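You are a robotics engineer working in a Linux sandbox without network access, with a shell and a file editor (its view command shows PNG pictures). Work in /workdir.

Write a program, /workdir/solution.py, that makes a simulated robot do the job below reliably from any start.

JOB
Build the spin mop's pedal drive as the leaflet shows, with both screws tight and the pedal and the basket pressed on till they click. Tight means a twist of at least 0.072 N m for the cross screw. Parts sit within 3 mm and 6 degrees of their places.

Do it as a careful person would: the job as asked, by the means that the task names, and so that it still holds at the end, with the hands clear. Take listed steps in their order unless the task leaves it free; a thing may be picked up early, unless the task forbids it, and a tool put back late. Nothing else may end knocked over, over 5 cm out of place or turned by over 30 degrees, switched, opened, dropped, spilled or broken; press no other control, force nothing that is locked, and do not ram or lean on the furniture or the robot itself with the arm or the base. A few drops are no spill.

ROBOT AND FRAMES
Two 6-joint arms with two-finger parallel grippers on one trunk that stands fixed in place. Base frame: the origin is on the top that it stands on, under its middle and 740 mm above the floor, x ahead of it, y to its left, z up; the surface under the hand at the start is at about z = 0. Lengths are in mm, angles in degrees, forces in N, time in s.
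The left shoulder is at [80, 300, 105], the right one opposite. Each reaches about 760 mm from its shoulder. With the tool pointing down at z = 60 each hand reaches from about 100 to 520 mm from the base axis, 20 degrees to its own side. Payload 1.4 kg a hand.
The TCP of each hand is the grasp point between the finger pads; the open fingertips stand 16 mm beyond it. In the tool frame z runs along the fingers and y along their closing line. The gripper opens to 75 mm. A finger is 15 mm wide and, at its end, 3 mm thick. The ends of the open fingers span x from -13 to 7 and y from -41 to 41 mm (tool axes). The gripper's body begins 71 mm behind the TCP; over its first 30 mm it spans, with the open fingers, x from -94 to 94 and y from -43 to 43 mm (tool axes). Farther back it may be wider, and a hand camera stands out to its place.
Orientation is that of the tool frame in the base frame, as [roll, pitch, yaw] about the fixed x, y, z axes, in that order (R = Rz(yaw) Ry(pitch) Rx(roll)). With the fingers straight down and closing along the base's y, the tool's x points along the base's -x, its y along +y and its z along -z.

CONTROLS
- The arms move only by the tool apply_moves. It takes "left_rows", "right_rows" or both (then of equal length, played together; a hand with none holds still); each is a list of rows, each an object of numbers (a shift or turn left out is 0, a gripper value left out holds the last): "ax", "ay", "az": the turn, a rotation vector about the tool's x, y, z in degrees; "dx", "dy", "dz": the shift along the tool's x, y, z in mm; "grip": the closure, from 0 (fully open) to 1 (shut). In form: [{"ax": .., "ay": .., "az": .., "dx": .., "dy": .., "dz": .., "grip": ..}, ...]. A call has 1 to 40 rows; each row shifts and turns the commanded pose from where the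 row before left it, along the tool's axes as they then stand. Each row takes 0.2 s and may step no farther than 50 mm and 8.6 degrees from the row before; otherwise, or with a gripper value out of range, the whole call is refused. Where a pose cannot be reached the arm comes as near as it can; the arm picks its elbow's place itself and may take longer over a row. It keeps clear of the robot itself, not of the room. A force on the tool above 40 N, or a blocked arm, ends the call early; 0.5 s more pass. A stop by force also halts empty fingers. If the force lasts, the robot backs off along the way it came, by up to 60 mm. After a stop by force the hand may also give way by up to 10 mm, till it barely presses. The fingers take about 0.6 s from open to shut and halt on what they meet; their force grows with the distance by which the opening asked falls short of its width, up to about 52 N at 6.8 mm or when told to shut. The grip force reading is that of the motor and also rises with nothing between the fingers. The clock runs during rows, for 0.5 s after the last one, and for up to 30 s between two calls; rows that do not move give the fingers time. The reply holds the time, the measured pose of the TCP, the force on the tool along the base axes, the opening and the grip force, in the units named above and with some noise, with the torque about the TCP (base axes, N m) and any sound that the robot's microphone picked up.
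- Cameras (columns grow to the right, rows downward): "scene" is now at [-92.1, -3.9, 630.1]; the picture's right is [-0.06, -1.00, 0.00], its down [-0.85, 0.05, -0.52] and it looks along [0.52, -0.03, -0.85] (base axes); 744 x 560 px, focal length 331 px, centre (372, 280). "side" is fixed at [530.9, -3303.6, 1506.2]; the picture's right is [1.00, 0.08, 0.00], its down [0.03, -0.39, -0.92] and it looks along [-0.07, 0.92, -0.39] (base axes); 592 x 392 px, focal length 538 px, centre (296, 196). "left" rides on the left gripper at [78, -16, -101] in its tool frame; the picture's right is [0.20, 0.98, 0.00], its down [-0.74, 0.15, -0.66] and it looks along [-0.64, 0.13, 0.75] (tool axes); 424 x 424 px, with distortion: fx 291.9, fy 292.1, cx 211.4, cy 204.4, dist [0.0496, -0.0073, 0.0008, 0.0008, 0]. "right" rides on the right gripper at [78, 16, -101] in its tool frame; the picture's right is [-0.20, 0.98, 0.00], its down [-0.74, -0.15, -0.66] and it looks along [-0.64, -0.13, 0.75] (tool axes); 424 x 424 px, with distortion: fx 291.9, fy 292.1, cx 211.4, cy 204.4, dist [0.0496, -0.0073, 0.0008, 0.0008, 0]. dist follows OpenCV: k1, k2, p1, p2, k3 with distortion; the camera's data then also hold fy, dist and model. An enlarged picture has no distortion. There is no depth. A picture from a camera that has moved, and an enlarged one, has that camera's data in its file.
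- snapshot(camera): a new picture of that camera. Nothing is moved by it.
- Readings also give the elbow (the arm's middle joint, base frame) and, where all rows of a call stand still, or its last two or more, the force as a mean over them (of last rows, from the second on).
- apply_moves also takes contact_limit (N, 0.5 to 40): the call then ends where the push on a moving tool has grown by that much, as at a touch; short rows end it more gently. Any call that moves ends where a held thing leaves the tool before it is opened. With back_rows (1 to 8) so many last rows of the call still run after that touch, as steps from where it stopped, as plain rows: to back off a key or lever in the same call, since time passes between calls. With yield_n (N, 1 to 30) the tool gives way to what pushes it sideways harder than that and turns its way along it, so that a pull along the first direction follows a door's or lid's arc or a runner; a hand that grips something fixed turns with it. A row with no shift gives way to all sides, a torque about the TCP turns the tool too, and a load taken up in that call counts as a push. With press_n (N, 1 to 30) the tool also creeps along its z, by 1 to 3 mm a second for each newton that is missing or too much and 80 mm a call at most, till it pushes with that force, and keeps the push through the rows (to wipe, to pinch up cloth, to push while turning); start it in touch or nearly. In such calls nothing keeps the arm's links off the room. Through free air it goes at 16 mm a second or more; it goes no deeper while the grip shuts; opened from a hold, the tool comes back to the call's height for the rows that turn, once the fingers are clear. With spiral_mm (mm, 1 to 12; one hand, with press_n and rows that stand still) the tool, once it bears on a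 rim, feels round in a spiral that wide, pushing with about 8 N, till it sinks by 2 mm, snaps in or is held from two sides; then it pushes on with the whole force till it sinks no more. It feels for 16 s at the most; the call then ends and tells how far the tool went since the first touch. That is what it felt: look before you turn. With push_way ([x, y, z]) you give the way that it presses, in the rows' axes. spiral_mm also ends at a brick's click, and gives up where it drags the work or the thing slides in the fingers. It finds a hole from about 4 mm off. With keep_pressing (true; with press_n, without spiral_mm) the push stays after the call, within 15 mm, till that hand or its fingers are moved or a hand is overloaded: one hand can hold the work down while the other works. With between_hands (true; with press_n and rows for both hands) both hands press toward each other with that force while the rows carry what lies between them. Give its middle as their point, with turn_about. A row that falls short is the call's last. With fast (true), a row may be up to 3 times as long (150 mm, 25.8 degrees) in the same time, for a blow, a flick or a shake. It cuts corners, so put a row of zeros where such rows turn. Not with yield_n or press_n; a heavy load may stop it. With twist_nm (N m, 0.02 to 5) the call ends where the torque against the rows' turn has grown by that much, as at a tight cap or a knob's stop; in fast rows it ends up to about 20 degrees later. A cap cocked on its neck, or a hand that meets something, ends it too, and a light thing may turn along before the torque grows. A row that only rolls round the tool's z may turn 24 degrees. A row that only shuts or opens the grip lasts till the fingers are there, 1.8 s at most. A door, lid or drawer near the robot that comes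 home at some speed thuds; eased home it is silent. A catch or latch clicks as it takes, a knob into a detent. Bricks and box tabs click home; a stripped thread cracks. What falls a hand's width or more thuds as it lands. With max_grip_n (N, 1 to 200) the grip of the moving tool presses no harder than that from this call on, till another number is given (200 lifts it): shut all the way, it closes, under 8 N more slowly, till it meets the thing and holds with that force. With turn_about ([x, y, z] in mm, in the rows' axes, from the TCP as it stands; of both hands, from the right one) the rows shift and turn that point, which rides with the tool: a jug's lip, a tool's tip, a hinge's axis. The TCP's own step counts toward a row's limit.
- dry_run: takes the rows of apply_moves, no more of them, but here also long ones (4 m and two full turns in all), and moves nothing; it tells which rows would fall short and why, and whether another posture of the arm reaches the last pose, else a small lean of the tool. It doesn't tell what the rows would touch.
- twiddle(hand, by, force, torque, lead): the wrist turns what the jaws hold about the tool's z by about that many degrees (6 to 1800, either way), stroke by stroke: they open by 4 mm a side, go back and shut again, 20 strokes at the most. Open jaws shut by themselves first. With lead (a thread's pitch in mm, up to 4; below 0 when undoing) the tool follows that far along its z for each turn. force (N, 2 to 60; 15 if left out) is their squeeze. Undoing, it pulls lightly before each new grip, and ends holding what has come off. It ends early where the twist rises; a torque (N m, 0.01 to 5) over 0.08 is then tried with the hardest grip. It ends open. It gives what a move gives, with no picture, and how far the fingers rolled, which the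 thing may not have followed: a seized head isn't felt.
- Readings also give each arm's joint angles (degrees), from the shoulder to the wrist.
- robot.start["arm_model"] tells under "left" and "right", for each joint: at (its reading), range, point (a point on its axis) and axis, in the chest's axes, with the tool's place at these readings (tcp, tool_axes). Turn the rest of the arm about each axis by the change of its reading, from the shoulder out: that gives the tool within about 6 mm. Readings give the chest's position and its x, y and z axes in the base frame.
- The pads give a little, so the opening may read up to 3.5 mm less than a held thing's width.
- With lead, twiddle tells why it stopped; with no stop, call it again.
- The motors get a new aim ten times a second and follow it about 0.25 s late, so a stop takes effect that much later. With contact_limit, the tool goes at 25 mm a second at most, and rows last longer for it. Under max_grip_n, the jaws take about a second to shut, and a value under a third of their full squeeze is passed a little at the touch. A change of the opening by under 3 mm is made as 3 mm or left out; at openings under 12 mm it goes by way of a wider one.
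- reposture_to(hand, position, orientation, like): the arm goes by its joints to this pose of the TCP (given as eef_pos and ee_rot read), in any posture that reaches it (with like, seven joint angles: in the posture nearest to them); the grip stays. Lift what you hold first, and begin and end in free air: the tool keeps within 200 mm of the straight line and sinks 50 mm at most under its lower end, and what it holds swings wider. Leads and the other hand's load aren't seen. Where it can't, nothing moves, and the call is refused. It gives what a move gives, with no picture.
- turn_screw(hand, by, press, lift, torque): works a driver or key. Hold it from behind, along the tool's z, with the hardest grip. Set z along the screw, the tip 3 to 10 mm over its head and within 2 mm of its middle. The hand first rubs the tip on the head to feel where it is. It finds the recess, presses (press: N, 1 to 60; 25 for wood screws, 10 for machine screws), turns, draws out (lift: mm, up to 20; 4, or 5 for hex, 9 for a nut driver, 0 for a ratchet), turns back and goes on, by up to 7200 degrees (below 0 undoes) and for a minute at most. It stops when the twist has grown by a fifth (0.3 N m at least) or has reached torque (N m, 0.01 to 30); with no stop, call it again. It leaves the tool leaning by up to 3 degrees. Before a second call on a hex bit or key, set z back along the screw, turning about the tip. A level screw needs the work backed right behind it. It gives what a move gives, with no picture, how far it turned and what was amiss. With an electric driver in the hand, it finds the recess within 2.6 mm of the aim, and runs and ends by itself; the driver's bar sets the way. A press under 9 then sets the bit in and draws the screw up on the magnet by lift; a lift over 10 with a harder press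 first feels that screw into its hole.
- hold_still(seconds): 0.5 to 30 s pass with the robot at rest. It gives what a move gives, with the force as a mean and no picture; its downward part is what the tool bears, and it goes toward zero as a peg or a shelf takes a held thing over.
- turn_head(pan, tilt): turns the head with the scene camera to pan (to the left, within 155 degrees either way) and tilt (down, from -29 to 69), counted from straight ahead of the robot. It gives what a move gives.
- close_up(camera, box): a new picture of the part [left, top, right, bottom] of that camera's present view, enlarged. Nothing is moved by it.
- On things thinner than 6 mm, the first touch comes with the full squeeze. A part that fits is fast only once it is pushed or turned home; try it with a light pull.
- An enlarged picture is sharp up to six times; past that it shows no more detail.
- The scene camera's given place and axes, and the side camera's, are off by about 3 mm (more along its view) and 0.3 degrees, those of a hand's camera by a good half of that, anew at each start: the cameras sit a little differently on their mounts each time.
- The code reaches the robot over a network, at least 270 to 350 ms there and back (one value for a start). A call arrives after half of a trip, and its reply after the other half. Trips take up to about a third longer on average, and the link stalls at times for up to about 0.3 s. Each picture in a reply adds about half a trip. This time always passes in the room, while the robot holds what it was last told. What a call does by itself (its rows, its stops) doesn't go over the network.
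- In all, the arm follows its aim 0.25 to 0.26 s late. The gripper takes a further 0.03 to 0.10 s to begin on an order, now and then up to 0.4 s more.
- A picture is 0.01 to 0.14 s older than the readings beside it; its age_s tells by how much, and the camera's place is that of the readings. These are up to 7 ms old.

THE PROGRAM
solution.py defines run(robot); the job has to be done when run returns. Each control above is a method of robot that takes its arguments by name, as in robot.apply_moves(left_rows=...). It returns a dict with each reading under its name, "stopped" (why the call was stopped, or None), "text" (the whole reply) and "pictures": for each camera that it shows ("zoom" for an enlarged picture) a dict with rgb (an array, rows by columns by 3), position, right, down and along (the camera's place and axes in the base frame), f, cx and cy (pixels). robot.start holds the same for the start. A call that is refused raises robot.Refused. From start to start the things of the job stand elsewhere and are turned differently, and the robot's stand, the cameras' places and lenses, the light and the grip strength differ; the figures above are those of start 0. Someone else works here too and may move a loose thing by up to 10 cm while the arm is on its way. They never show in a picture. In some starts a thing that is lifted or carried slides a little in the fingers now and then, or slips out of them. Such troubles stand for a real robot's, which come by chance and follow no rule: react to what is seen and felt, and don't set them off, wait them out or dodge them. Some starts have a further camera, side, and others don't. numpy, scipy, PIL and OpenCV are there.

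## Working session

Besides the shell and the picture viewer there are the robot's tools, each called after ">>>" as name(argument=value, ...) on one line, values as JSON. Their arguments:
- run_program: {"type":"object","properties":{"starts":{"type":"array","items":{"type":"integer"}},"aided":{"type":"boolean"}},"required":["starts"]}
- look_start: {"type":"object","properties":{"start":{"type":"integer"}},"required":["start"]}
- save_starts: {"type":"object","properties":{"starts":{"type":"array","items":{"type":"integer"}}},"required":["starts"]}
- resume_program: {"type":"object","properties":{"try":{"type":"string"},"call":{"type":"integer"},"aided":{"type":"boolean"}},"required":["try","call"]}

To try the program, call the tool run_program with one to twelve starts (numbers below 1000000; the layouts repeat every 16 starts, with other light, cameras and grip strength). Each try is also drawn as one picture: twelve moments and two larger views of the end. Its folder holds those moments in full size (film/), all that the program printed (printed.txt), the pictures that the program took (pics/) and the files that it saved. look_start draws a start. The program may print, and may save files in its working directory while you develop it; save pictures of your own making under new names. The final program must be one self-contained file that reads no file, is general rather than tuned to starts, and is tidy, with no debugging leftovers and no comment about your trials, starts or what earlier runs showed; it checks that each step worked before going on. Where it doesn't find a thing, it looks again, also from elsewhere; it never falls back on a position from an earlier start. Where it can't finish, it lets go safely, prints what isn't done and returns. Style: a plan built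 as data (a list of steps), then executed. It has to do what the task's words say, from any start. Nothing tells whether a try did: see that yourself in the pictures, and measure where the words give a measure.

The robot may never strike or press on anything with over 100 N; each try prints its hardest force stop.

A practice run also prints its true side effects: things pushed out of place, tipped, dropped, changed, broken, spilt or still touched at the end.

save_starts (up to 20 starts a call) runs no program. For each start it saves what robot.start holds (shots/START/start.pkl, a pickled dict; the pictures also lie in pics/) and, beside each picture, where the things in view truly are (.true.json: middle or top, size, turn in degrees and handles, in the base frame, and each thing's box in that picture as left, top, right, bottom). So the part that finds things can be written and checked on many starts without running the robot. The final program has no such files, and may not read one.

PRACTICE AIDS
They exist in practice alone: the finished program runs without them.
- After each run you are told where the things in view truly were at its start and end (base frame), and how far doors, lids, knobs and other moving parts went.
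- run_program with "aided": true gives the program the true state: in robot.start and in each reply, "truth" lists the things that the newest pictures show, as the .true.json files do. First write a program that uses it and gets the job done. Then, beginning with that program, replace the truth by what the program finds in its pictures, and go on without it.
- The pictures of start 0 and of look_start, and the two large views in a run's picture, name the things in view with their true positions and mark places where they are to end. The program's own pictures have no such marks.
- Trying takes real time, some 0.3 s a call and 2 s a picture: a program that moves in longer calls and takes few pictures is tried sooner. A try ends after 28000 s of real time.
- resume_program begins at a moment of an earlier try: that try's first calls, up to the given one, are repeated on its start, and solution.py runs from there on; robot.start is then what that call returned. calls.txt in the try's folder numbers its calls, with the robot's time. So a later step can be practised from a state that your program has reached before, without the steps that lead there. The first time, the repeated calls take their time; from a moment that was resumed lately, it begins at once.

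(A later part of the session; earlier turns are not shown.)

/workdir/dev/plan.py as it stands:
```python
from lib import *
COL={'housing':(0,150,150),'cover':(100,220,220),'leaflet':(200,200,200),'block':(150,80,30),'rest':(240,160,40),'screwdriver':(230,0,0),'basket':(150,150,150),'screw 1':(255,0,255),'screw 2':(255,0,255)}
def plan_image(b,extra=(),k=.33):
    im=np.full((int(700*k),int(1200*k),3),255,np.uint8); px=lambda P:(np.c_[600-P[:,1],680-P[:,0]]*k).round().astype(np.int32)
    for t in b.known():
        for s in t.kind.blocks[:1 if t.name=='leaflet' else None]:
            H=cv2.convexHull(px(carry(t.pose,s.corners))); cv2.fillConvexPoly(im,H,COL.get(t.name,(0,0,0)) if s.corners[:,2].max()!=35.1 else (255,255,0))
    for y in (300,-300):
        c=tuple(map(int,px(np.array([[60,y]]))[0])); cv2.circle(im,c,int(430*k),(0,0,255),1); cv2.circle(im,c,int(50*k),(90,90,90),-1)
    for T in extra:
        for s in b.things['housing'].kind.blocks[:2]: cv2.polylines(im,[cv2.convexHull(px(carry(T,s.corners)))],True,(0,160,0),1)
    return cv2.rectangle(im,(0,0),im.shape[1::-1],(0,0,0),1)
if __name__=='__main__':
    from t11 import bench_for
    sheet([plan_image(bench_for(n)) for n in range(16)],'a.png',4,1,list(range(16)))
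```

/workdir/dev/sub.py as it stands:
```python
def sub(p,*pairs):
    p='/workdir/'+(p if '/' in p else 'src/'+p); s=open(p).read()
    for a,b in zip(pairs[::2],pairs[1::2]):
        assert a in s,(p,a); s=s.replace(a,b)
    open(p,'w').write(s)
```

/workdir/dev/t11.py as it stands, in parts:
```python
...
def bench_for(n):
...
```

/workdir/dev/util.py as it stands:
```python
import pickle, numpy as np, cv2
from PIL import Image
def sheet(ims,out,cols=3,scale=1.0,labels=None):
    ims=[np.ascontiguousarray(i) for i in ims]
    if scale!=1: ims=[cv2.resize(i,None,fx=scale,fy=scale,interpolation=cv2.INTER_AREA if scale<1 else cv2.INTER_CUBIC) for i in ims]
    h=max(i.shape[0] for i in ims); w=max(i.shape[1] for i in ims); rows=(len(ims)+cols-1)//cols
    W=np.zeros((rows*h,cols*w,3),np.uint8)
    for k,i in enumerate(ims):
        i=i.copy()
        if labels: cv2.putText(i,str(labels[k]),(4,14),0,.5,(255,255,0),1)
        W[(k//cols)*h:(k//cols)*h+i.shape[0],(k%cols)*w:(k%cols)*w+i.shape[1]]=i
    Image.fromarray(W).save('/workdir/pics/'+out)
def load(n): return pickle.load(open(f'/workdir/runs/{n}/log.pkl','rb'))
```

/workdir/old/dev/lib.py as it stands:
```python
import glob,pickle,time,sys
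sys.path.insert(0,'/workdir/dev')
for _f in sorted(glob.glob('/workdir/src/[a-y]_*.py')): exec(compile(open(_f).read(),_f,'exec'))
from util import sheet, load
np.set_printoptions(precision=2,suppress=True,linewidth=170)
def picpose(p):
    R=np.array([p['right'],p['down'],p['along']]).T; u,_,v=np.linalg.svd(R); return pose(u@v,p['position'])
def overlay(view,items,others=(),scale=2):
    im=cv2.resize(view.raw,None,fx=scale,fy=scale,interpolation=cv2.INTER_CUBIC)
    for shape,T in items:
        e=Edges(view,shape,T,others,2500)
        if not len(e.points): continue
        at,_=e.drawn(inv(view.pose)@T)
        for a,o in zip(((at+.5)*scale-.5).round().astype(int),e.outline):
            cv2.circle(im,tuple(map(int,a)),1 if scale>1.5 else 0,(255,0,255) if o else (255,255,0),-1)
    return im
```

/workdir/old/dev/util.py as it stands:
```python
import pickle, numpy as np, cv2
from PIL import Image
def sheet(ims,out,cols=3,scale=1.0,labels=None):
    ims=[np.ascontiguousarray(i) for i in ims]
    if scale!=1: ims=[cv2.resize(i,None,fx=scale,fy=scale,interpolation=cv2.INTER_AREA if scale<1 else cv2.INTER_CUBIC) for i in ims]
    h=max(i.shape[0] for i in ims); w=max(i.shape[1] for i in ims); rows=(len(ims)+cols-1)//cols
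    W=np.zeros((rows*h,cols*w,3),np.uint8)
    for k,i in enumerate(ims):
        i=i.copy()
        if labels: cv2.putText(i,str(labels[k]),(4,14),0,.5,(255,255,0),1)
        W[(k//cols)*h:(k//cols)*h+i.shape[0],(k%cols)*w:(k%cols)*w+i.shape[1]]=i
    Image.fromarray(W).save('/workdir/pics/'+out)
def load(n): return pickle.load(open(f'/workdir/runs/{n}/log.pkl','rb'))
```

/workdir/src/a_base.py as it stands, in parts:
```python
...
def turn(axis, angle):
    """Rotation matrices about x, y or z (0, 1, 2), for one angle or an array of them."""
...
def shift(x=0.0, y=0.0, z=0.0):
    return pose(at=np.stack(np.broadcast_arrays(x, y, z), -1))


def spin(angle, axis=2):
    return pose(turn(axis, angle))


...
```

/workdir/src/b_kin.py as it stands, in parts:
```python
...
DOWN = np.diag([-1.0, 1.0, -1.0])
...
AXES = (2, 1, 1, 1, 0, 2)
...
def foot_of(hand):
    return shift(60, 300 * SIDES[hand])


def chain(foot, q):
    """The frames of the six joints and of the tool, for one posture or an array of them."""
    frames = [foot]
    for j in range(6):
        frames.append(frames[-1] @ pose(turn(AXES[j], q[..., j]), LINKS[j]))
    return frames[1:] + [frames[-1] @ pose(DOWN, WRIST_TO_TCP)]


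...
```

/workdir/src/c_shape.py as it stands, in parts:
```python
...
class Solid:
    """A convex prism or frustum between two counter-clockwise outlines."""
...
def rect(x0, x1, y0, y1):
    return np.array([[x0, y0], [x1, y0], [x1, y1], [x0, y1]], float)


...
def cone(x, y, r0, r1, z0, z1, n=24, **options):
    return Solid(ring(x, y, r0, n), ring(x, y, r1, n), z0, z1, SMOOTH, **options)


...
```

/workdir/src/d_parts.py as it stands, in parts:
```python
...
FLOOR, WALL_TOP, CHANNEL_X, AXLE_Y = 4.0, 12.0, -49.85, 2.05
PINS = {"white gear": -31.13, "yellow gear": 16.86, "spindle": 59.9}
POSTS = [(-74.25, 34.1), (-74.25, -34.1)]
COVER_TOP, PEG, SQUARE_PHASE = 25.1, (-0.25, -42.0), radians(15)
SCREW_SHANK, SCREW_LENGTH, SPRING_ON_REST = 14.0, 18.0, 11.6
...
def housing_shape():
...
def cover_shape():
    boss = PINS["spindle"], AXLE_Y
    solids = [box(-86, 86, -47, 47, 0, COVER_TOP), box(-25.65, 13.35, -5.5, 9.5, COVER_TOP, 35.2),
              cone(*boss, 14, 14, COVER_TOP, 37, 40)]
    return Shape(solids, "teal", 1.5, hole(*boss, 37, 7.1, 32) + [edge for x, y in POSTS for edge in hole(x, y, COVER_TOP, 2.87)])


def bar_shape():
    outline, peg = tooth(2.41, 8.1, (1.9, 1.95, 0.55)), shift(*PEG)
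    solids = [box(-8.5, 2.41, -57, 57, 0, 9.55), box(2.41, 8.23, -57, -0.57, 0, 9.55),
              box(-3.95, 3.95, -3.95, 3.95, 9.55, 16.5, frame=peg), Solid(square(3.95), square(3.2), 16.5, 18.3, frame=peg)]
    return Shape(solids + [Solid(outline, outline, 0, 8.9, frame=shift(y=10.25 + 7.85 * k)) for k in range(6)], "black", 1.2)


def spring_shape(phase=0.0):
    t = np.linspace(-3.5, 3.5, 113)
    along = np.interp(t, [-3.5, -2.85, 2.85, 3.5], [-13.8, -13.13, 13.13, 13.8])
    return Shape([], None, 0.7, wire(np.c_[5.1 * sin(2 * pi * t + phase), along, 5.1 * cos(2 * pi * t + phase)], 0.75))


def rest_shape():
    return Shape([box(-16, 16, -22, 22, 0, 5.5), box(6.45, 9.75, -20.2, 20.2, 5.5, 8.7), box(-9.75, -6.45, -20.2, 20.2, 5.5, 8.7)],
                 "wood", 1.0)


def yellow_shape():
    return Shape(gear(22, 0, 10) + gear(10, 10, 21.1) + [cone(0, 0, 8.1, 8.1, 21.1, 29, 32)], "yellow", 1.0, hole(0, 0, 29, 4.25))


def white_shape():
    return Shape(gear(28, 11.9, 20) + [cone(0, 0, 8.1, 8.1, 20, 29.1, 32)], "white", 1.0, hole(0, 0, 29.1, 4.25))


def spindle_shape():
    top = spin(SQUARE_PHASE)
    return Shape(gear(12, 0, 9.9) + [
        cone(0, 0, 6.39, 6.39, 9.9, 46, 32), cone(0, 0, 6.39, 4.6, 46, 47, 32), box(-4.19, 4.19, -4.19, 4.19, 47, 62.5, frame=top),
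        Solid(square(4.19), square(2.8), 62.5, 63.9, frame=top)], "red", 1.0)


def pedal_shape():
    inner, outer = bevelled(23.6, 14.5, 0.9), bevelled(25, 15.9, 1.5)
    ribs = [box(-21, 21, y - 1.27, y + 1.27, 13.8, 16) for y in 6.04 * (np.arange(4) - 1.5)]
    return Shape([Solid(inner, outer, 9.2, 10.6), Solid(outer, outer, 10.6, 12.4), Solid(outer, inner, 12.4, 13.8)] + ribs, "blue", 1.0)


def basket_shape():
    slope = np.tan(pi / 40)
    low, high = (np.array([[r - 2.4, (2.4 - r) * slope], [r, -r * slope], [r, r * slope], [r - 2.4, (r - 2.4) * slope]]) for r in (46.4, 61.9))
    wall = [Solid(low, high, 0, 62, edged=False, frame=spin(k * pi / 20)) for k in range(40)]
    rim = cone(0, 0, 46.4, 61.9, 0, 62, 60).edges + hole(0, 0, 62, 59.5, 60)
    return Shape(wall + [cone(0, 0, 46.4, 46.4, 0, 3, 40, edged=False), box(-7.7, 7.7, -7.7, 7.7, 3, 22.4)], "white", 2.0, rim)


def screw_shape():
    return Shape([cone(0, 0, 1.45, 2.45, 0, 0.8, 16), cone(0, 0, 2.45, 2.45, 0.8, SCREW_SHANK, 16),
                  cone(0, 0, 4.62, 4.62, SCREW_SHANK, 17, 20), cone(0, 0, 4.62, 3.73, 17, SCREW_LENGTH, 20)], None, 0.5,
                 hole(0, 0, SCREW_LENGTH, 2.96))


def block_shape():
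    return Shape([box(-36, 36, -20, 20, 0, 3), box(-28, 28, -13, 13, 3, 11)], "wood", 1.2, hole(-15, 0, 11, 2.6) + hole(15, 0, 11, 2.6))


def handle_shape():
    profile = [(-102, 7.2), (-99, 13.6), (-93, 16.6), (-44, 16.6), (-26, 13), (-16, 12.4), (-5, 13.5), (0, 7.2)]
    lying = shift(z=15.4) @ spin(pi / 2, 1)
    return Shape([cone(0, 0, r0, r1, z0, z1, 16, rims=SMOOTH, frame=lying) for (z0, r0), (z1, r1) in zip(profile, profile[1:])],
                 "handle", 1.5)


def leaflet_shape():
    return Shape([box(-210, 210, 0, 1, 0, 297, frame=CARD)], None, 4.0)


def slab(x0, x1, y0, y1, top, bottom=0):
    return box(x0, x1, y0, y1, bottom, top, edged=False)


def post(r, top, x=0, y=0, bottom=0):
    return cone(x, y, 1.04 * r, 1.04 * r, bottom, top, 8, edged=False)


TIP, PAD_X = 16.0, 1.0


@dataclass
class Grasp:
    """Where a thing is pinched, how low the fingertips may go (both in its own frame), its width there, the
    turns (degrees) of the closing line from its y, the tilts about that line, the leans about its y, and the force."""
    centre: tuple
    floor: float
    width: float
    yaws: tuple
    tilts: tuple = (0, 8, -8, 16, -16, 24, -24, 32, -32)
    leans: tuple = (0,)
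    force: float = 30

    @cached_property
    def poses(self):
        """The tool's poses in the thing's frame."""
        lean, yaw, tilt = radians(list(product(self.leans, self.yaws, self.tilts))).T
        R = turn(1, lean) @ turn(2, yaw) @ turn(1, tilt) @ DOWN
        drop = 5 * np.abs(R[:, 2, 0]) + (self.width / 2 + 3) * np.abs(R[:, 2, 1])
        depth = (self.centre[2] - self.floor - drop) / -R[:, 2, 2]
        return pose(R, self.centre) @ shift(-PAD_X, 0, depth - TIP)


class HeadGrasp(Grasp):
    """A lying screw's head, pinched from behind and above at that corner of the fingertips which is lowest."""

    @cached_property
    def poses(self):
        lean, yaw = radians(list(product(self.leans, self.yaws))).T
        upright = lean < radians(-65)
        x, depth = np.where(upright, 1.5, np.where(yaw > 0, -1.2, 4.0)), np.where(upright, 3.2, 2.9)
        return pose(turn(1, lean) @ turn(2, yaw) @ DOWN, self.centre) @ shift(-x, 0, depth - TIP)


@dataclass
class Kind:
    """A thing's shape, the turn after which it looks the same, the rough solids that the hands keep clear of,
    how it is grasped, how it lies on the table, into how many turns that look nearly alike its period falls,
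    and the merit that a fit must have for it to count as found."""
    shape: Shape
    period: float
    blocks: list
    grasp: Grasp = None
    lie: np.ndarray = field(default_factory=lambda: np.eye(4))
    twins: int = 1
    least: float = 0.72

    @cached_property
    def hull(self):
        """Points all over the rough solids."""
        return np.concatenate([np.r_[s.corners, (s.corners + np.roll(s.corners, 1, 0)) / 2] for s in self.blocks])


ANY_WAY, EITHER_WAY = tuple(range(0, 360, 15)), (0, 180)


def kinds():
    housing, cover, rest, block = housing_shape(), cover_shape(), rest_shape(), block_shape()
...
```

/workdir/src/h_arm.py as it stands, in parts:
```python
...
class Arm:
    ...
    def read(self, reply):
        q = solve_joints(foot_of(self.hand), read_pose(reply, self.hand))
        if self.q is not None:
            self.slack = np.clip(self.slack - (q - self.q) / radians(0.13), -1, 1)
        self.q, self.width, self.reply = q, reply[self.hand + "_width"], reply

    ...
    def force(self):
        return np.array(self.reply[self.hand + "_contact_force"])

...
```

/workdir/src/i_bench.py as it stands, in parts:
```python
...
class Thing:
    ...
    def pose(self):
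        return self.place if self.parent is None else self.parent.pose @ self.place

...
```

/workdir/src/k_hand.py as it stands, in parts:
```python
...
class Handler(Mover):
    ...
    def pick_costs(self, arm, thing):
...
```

View /workdir/pics/a.png

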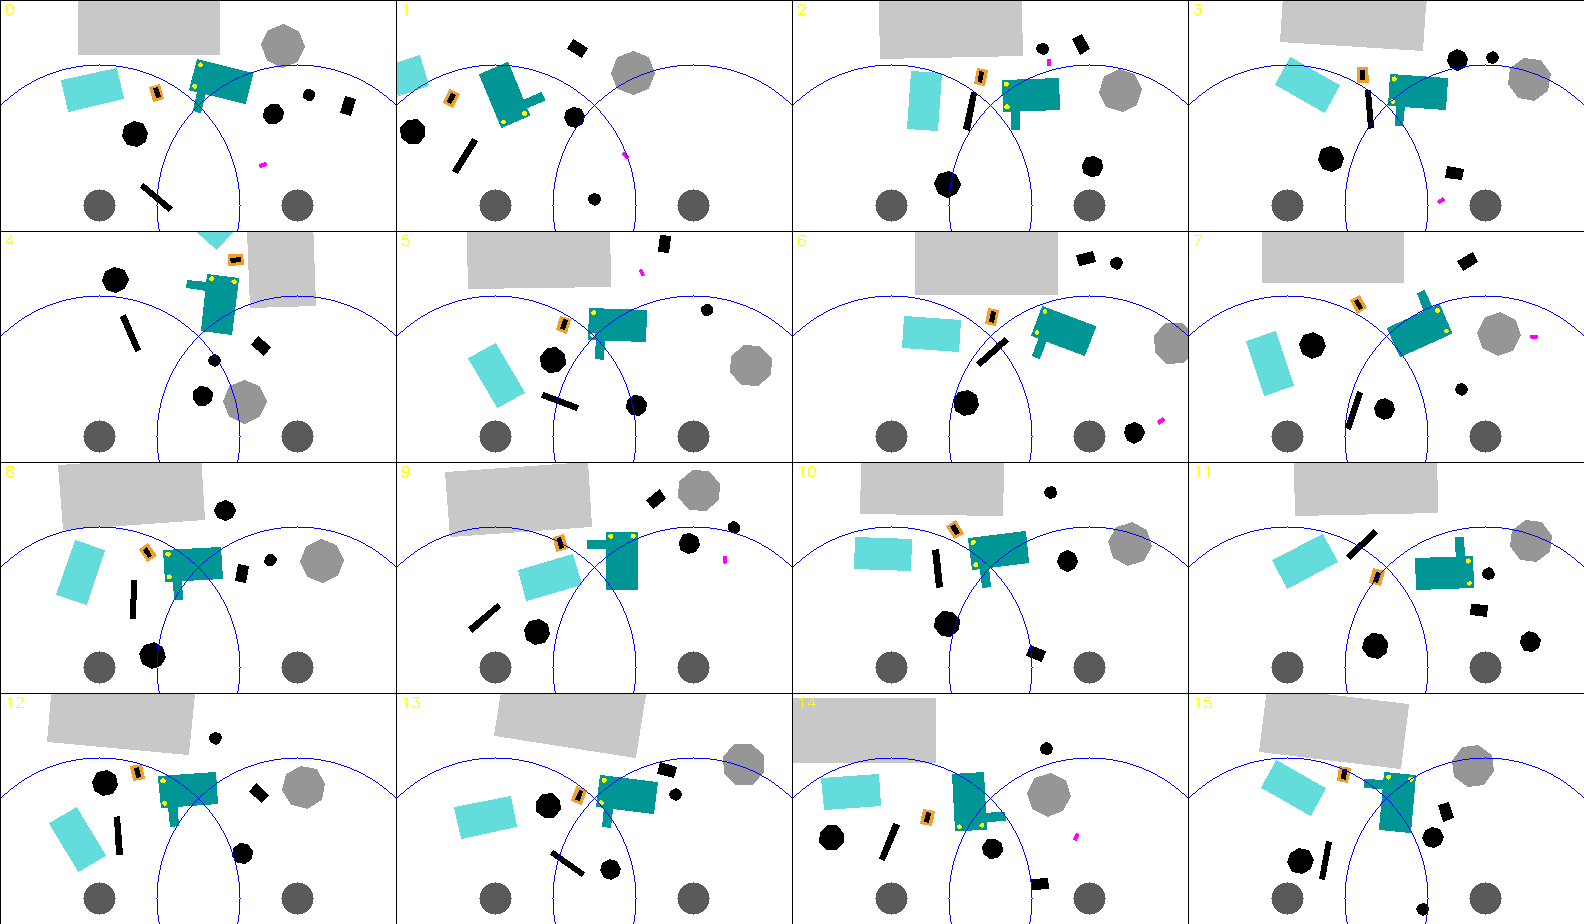

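```bash
cd /workdir/dev && cat > t23.py <<'E'
from lib import *
rows=[]
for run in ['016_start16','016_start18','016_start19','016_start23','014_start16','014_start18','014_start19','019_start16']:
    for n,name,k,r in load(run)['calls']:
        if 'aim' not in k or r['stopped']: continue
        h=k['hand']; F=chain(foot_of(h),k['q']); p=F[-1][:3,3]; f=np.array(r[h+'_contact_force']); m=np.array(r[h+'_wrist_torque'])
        tau=[G[:3,a]@(np.cross((p-G[:3,3])/1000,f)+m) for G,a in zip(F,AXES)]
        rows.append(np.r_[degrees(k['q']-k['aim']),tau,k['q']])
D=np.array(rows); print(len(D))
for j in range(6):
    A=np.c_[D[:,j],np.ones(len(D))]; s=np.linalg.lstsq(A,D[:,6+j],rcond=None)[0]
    print(j,'k Nm/deg',s.round(3).tolist(),'res',(A@s-D[:,6+j]).std().round(3),'lag pct',np.percentile(D[:,j],[1,10,50,90,99]),'tau pct',np.percentile(D[:,6+j],[1,10,50,90,99]))
E
python t23.py; grep -n "NAMES" t4.py | head -3
```

```text
1005
0 k Nm/deg [0.035, -0.011] res 0.329 lag pct [-0.54 -0.27 -0.02  0.23  0.8 ] tau pct [-0.87 -0.36 -0.01  0.33  0.9 ]
1 k Nm/deg [0.445, 0.036] res 0.663 lag pct [-2.21 -1.26 -0.2   0.64  1.29] tau pct [-2.27 -0.92 -0.06  0.83  1.55]
2 k Nm/deg [0.726, 0.06] res 1.032 lag pct [-1.04 -0.5   0.06  0.63  1.62] tau pct [-2.22 -1.26  0.08  1.54  2.81]
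3 k Nm/deg [-0.066, 0.192] res 0.812 lag pct [-0.98 -0.44  0.03  0.57  1.05] tau pct [-1.78 -0.77  0.15  1.22  2.29]
4 k Nm/deg [0.063, -0.005] res 0.126 lag pct [-0.66 -0.27  0.    0.32  0.89] tau pct [-0.37 -0.15 -0.    0.15  0.33]
5 k Nm/deg [0.049, -0.007] res 0.106 lag pct [-1.01 -0.26  0.02  0.25  0.63] tau pct [-0.31 -0.13 -0.    0.1   0.32]
2:NAMES={'housing':'gear housing','cover':'gear cover','basket':'spin basket','spindle':'red spindle','bar':'toothed bar','rest':'spring rest','screw':'cross screw','spring':'return spring'}
4:    n=thing.name.rstrip(' 12'); c=[t for t in truth if t['name']==NAMES.get(n,n)]
```

```bash
cd /workdir/dev && ls ../runs | grep -c 009; ls ../runs | grep '00[89]' | tr '\n' ' '; cat t4.py
```

```text
8
008_start3 009_start16 009_start17 009_start18 009_start19 009_start20 009_start21 009_start22 009_start23 from lib import *
NAMES={'housing':'gear housing','cover':'gear cover','basket':'spin basket','spindle':'red spindle','bar':'toothed bar','rest':'spring rest','screw':'cross screw','spring':'return spring'}
def terr(thing,truth):
    n=thing.name.rstrip(' 12'); c=[t for t in truth if t['name']==NAMES.get(n,n)]
    if thing.place is None: return 'MISSING'
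    if not c: return '?'
    p=carry(thing.pose,[0,-29,0]) if n=='housing' else thing.middle if n!='leaflet' else thing.pose[:3,3]
    t=min(c,key=lambda t:norm(p[:2]-t['centre'][:2])); d=norm(p[:2]-t['centre'][:2])
    yaw=yaw_of(thing.pose@inv(thing.kind.lie))+(radians(15) if n=='spindle' else pi/28 if n=='white gear' else 0)
    return f"{d:.0f}/{degrees(wrap(yaw-radians(t['yaw']),pi/2 if n=='screw' else thing.kind.period)):.0f}"
if __name__=='__main__':
  ims=[]
  for n in map(int,sys.argv[1:]):
    R=Fake(n,0); B=Bench(R); t0=time.time(); log=[]
    orig=B.fitted
    def fitted(view,thing,*a,**k):
        f=orig(view,thing,*a,**k); log.append((thing.name,view.size[0]<800,f.merit,B.stands_out(f,thing.kind.shape) if 'screw' in thing.name and view.size[0]<800 else f.share)); return f
    B.fitted=fitted
    v=B.overview(); B.survey(v); R.use(1); [a.read(R.start) for a in B.arms.values()]; log+=[(t,0,-1,0) for t in B.things if B.things[t].place is None]; v=B.overview(); B.survey(v); print(n,round(time.time()-t0),'s')
    for t in B.things.values():
        if t.name!='spring': print(' |',t.name[:6],terr(t,R.truth),' '.join(('z' if z else '')+f'{m:.2f}'+(f'({s:.2f})' if z else '') for nm,z,m,s in log if nm==t.name and (z or 'screw' not in nm)),end='')
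    print()
    im=overlay(v,[(t.kind.shape,t.pose) for t in B.known()],scale=1); im[v.free==0]//=2
    for p in v.project(B.clutter.cells[B.clutter.taken][::3]).astype(int): cv2.circle(im,tuple(map(int,p)),0,(255,0,0))
    ims.append(im[60:1020])
  sheet(ims,'a.png',min(2,len(ims)),.55 if len(ims)>1 else 1)
```

```bash
cd /workdir/dev && python - <<'E'
from sub import sub
sub('t4.py',"'spring':'return spring'}","'spring':'return spring','screwdriver':'cross screwdriver','block':'screw block'}")
s=open('../src/d_parts.py').read()
i=s.index('TIP, PAD_X = ')
s=s[:i]+'''TIP, PAD_X = 16.0, 1.0
ANY_WAY, EITHER_WAY, ACROSS = tuple(range(0, 360, 15)), (0, 180), (90, 270)


@dataclass(eq=False)
class Grasp:
    """Where a thing is pinched, how low the fingertips may go (both in its own frame), its width there, the
    turns (degrees) of the closing line from its y, the tilts about that line, the leans about its y, and the force."""
    centre: tuple
    floor: float
    width: float
    yaws: tuple
    tilts: tuple = (0, 8, -8, 16, -16, 24, -24, 32, -32, -40, -47)
    leans: tuple = (0,)
    force: float = 30

    @cached_property
    def poses(self):
        """The tool's poses in the thing's frame."""
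        lean, yaw, tilt = radians(list(product(self.leans, self.yaws, self.tilts))).T
        R = turn(1, lean) @ turn(2, yaw) @ turn(1, tilt) @ DOWN
        drop = 5 * np.abs(R[:, 2, 0]) + (self.width / 2 + 3) * np.abs(R[:, 2, 1])
        depth = (self.centre[2] - self.floor - drop) / -R[:, 2, 2]
        return pose(R, self.centre) @ shift(-PAD_X, 0, depth - TIP)


class HeadGrasp(Grasp):
    """A lying screw's head, pinched from behind and above at that corner of the fingertips which is lowest."""

    @cached_property
    def poses(self):
        lean, yaw = radians(list(product(self.leans, self.yaws))).T
        upright = lean < radians(-65)
        x, depth = np.where(upright, 1.5, np.where(yaw > 0, -1.2, 4.0)), np.where(upright, 3.2, 2.9)
        return pose(turn(1, lean) @ turn(2, yaw) @ DOWN, self.centre) @ shift(-x, 0, depth - TIP)


@dataclass
class Kind:
    """A thing's shape, the turn after which it looks the same, the rough solids that the hands keep clear of,
    its grasps (all but the first only serve to move it about the table), how it lies on the table, into how many
    turns that look nearly alike its period falls, and the merit that a fit must have for it to count as found."""
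    shape: Shape
    period: float
    blocks: list
    grasps: list = ()
    lie: np.ndarray = field(default_factory=lambda: np.eye(4))
    twins: int = 1
    least: float = 0.72

    @cached_property
    def hull(self):
        """Points all over the rough solids."""
        return np.concatenate([np.r_[s.corners, (s.corners + np.roll(s.corners, 1, 0)) / 2] for s in self.blocks])


def kinds():
    housing, cover, rest, block = housing_shape(), cover_shape(), rest_shape(), block_shape()
    return {
        "housing": Kind(housing, 2 * pi, housing.solids[:11] + [post(6, 35.1, *at) for at in POSTS]
                        + [post(2.7, 31.5, x, AXLE_Y) for x in PINS.values()],
                        [Grasp((PINS["yellow gear"], AXLE_Y, 21), 14, 5.4, ANY_WAY, force=52)]),
        "cover": Kind(cover, 2 * pi, cover.solids[:2] + [post(14, 37, PINS["spindle"], AXLE_Y)],
                      [Grasp((-4, 2, 30.5), 26.3, 15, EITHER_WAY, force=40), Grasp((PINS["spindle"], AXLE_Y, 32), 26.3, 28, ANY_WAY, force=52)]),
        "basket": Kind(basket_shape(), pi / 2, [cone(0, 0, 50, 65, 0, 62, 8, edged=False)],
                       [Grasp((0, 0, 18), 12, 15.4, EITHER_WAY + ACROSS, (-8, -14, -20, -26), force=52)]),
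        "white gear": Kind(white_shape(), pi / 14, [post(37.4, 20), post(8.1, 29)], [Grasp((0, 0, 25), 21.2, 16.2, ANY_WAY)]),
        "yellow gear": Kind(yellow_shape(), pi, [post(29.9, 10), post(14.9, 21.1), post(8.1, 29)],
                            [Grasp((0, 0, 25.5), 22.1, 16.2, ANY_WAY)], twins=11),
        "spindle": Kind(spindle_shape(), pi / 2, [post(17.3, 10), post(6.4, 64)], [Grasp((0, 0, 39), 31, 12.8, ANY_WAY)], twins=3),
        "bar": Kind(bar_shape(), 2 * pi, [slab(-8.5, 8.2, -57, 57, 9.6), post(5, 18.3, *PEG)], [Grasp((-0.13, -15, 7), 4.3, 16.7, ACROSS)]),
        "pedal": Kind(pedal_shape(), pi, [slab(-25, 25, -16, 16, 16)],
                      [Grasp((0, 0, 11.5), 4, 31.8, EITHER_WAY, force=52), Grasp((0, 0, 11.5), 4, 50, ACROSS)]),
        "rest": Kind(rest, pi, rest.solids),
        "block": Kind(block, pi, block.solids),
        "screwdriver": Kind(handle_shape(), 2 * pi, [slab(-102, 0, -17, 17, 32), slab(0, 104, -7, 9, 20)], least=0.58),
        "spring": Kind(spring_shape(), pi, [slab(-6, 6, -14.5, 14.5, 6, -6)],
                       [Grasp((0, 0, 0), -2.6, 11.7, ACROSS, force=15), Grasp((0, 0, 1.5), -2.0, 29, EITHER_WAY, force=8)], shift(z=5.85)),
        "screw": Kind(screw_shape(), 2 * pi, [post(4.6, SCREW_LENGTH)],
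                      [HeadGrasp((0, 0, 15.5), 0, 9.2, EITHER_WAY, leans=(-38, -42, -46, -54, -63, -72, -80, -88), force=25)],
                      shift(z=3.6) @ spin(radians(80), 1) @ shift(z=-9)),
        "leaflet": Kind(leaflet_shape(), 2 * pi, [Solid(rect(-215, 215, -99, 97), rect(-215, 215, 38, 97), 0, 270, edged=False),
                                                  slab(-2000, 2000, 105, 500, 2000)]),
    }
'''
open('../src/d_parts.py','w').write(s)
E
cat > t24.py <<'E'
# pick feasibility of every grasp on all layouts
from t11 import *
for n in range(16):
    b=bench_for(n); out=[]
    for name in ['housing','bar','spring','yellow gear','spindle','white gear','cover','screw 1','pedal','basket']:
        t=b.things[name]
        if t.place is None: out.append(name[:3]+' ?'); continue
        s=[]
        for g in t.kind.grasps:
            t.kind.grasp=g; s.append('/'.join(f'{b.pick_costs(a,t).min():.0f}'.replace('inf','-') for a in b.arms.values()))
        out.append(name[:3]+' '+','.join(s))
    print(n,' | '.join(out))
E
python t24.py; python - <<'E'
from t11 import *
from plan import plan_image
sheet([plan_image(bench_for(n)) for n in range(16)],'a.png',4,1,list(range(16)))
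E
```

```text
Traceback (most recent call last):
  File "<stdin>", line 2, in <module>
  File "/workdir/dev/sub.py", line 2, in sub
    p='/workdir/'+(p if '/' in p else 'src/'+p); s=open(p).read()
                                                   ~~~~^^^
FileNotFoundError: [Errno 2] No such file or directory: '/workdir/src/t4.py'
Traceback (most recent call last):
  File "/workdir/dev/t24.py", line 9, in <module>
    for g in t.kind.grasps:
             ^^^^^^^^^^^^^
AttributeError: 'Kind' object has no attribute 'grasps'. Did you mean: 'grasp'?
```

View /workdir/pics/a.png

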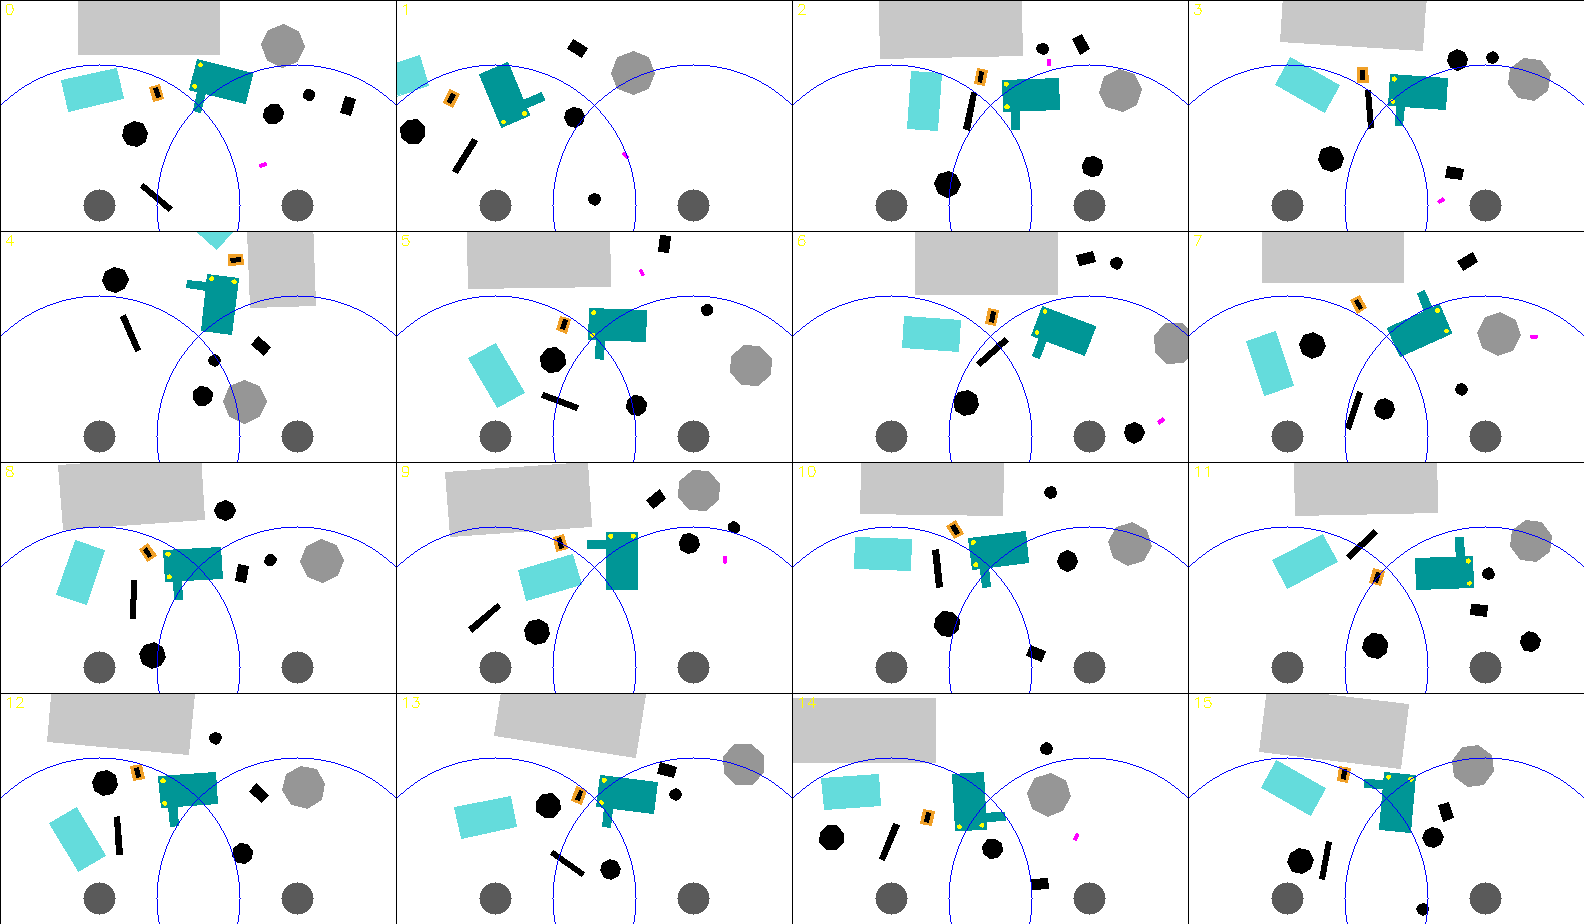

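```bash
cd /workdir/dev && sed -i "s/'spring':'return spring'}/'spring':'return spring','screwdriver':'cross screwdriver','block':'screw block'}/" t4.py && python - <<'E'
from sub import sub
sub('d_parts.py','''TIP, PAD_X = 16.0, 1.0


@dataclass
class Grasp:''','''TIP, PAD_X = 16.0, 1.0
ANY_WAY, EITHER_WAY, ACROSS = tuple(range(0, 360, 15)), (0, 180), (90, 270)


@dataclass(eq=False)
class Grasp:''','32, -32)\n','32, -32, -40, -47)\n',
'''    how it is grasped, how it lies on the table, into how many turns that look nearly alike its period falls,
    and the merit''','''    its grasps (all but the first only serve to move it about the table), how it lies on the table, into how many
    turns that look nearly alike its period falls, and the merit''','grasp: Grasp = None','grasps: list = ()',
'ANY_WAY, EITHER_WAY = tuple(range(0, 360, 15)), (0, 180)\n\n\n','')
s=open('../src/d_parts.py').read()
s=s[:s.index('def kinds')]+'''def kinds():
    housing, cover, rest, block = housing_shape(), cover_shape(), rest_shape(), block_shape()
    return {
        "housing": Kind(housing, 2 * pi, housing.solids[:11] + [post(6, 35.1, *at) for at in POSTS]
                        + [post(2.7, 31.5, x, AXLE_Y) for x in PINS.values()],
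                        [Grasp((PINS["yellow gear"], AXLE_Y, 21), 14, 5.4, ANY_WAY, force=52)]),
        "cover": Kind(cover, 2 * pi, cover.solids[:2] + [post(14, 37, PINS["spindle"], AXLE_Y)],
                      [Grasp((-4, 2, 30.5), 26.3, 15, EITHER_WAY, force=40), Grasp((PINS["spindle"], AXLE_Y, 32), 26.3, 28, ANY_WAY, force=52)]),
        "basket": Kind(basket_shape(), pi / 2, [cone(0, 0, 50, 65, 0, 62, 8, edged=False)],
                       [Grasp((0, 0, 18), 12, 15.4, EITHER_WAY + ACROSS, (-8, -14, -20, -26), force=52)]),
        "white gear": Kind(white_shape(), pi / 14, [post(37.4, 20), post(8.1, 29)], [Grasp((0, 0, 25), 21.2, 16.2, ANY_WAY)]),
        "yellow gear": Kind(yellow_shape(), pi, [post(29.9, 10), post(14.9, 21.1), post(8.1, 29)],
                            [Grasp((0, 0, 25.5), 22.1, 16.2, ANY_WAY)], twins=11),
        "spindle": Kind(spindle_shape(), pi / 2, [post(17.3, 10), post(6.4, 64)], [Grasp((0, 0, 39), 31, 12.8, ANY_WAY)], twins=3),
        "bar": Kind(bar_shape(), 2 * pi, [slab(-8.5, 8.2, -57, 57, 9.6), post(5, 18.3, *PEG)], [Grasp((-0.13, -15, 7), 4.3, 16.7, ACROSS)]),
        "pedal": Kind(pedal_shape(), pi, [slab(-25, 25, -16, 16, 16)],
                      [Grasp((0, 0, 11.5), 4, 31.8, EITHER_WAY, force=52), Grasp((0, 0, 11.5), 4, 50, ACROSS)]),
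        "rest": Kind(rest, pi, rest.solids),
        "block": Kind(block, pi, block.solids),
        "screwdriver": Kind(handle_shape(), 2 * pi, [slab(-102, 0, -17, 17, 32), slab(0, 104, -7, 9, 20)], least=0.58),
        "spring": Kind(spring_shape(), pi, [slab(-6, 6, -14.5, 14.5, 6, -6)],
                       [Grasp((0, 0, 0), -2.6, 11.7, ACROSS, force=15), Grasp((0, 0, 1.5), -2.0, 29, EITHER_WAY, force=8)], shift(z=5.85)),
        "screw": Kind(screw_shape(), 2 * pi, [post(4.6, SCREW_LENGTH)],
                      [HeadGrasp((0, 0, 15.5), 0, 9.2, EITHER_WAY, leans=(-38, -42, -46, -54, -63, -72, -80, -88), force=25)],
                      shift(z=3.6) @ spin(radians(80), 1) @ shift(z=-9)),
        "leaflet": Kind(leaflet_shape(), 2 * pi, [Solid(rect(-215, 215, -99, 97), rect(-215, 215, 38, 97), 0, 270, edged=False),
                                                  slab(-2000, 2000, 105, 500, 2000)]),
    }
'''
open('../src/d_parts.py','w').write(s)
E
python t24.py
```

```text
0 hou 1/1 | bar 1/4 | spr 3/3,2/3 | yel 1/0 | spi -/1 | whi 0/1 | cov 1/-,1/- | scr -/2 | ped -/1,-/1 | bas -/1
1 hou 1/- | bar 1/- | spr 3/-,2/- | yel 1/1 | spi 1/1 | whi 0/- | cov 2/-,1/- | scr 2/2 | ped -/-,1/- | bas -/1
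2 hou 1/1 | bar 1/2 | spr 3/3,2/2 | yel -/1 | spi 5/1 | whi 1/1 | cov 1/-,0/1 | scr -/- | ped -/1,-/2 | bas -/1
3 hou 1/1 | bar 1/1 | spr 3/4,2/3 | yel -/1 | spi -/1 | whi 0/1 | cov 1/2,1/- | scr -/- | ped 2/1,-/1 | bas -/1
4 hou 1/1 | bar 1/3 | spr -/-,-/3 | yel 1/0 | spi 1/1 | whi 1/- | cov -/-,-/4 | scr ? | ped -/1,-/1 | bas 1/-
5 hou 1/1 | bar 1/1 | spr 2/4,2/2 | yel 1/0 | spi -/1 | whi 0/1 | cov 1/-,0/- | scr -/- | ped -/2,-/- | bas -/1
6 hou 2/0 | bar 1/1 | spr 3/3,2/2 | yel -/1 | spi -/1 | whi 0/1 | cov 1/2,0/2 | scr -/2 | ped -/-,-/1 | bas -/1
7 hou 1/1 | bar 1/2 | spr 3/3,2/- | yel 0/0 | spi 1/1 | whi 0/1 | cov 0/-,0/- | scr -/2 | ped -/3,-/1 | bas -/1
8 hou 1/1 | bar 1/- | spr 3/3,2/- | yel 2/1 | spi 2/1 | whi 1/1 | cov 1/-,0/- | scr ? | ped 2/1,2/1 | bas -/1
9 hou 1/1 | bar 1/- | spr 3/3,2/5 | yel -/1 | spi -/1 | whi 1/1 | cov 1/1,0/1 | scr -/2 | ped -/3,-/2 | bas -/1
10 hou 1/1 | bar 1/4 | spr 3/3,2/- | yel 2/0 | spi -/1 | whi 0/1 | cov 1/-,1/3 | scr ? | ped 1/1,1/1 | bas -/1
11 hou 1/0 | bar 1/- | spr 3/3,2/2 | yel -/1 | spi -/1 | whi 0/0 | cov 1/-,0/- | scr ? | ped -/1,-/1 | bas -/1
12 hou 1/1 | bar 1/- | spr 3/5,2/- | yel 1/0 | spi 2/1 | whi 1/- | cov 1/-,1/- | scr ? | ped -/1,2/2 | bas -/1
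13 hou 1/1 | bar 1/1 | spr 3/3,2/2 | yel 1/0 | spi 2/1 | whi 0/1 | cov 1/-,0/2 | scr ? | ped -/1,-/1 | bas -/1
14 hou 1/1 | bar 1/- | spr 2/-,2/2 | yel 0/0 | spi 2/1 | whi 0/- | cov 1/-,1/- | scr -/2 | ped 1/1,2/1 | bas -/1
15 hou 1/1 | bar 1/- | spr 3/6,2/3 | yel 1/0 | spi 1/1 | whi 1/2 | cov 1/-,0/2 | scr ? | ped -/1,1/1 | bas -/1
```

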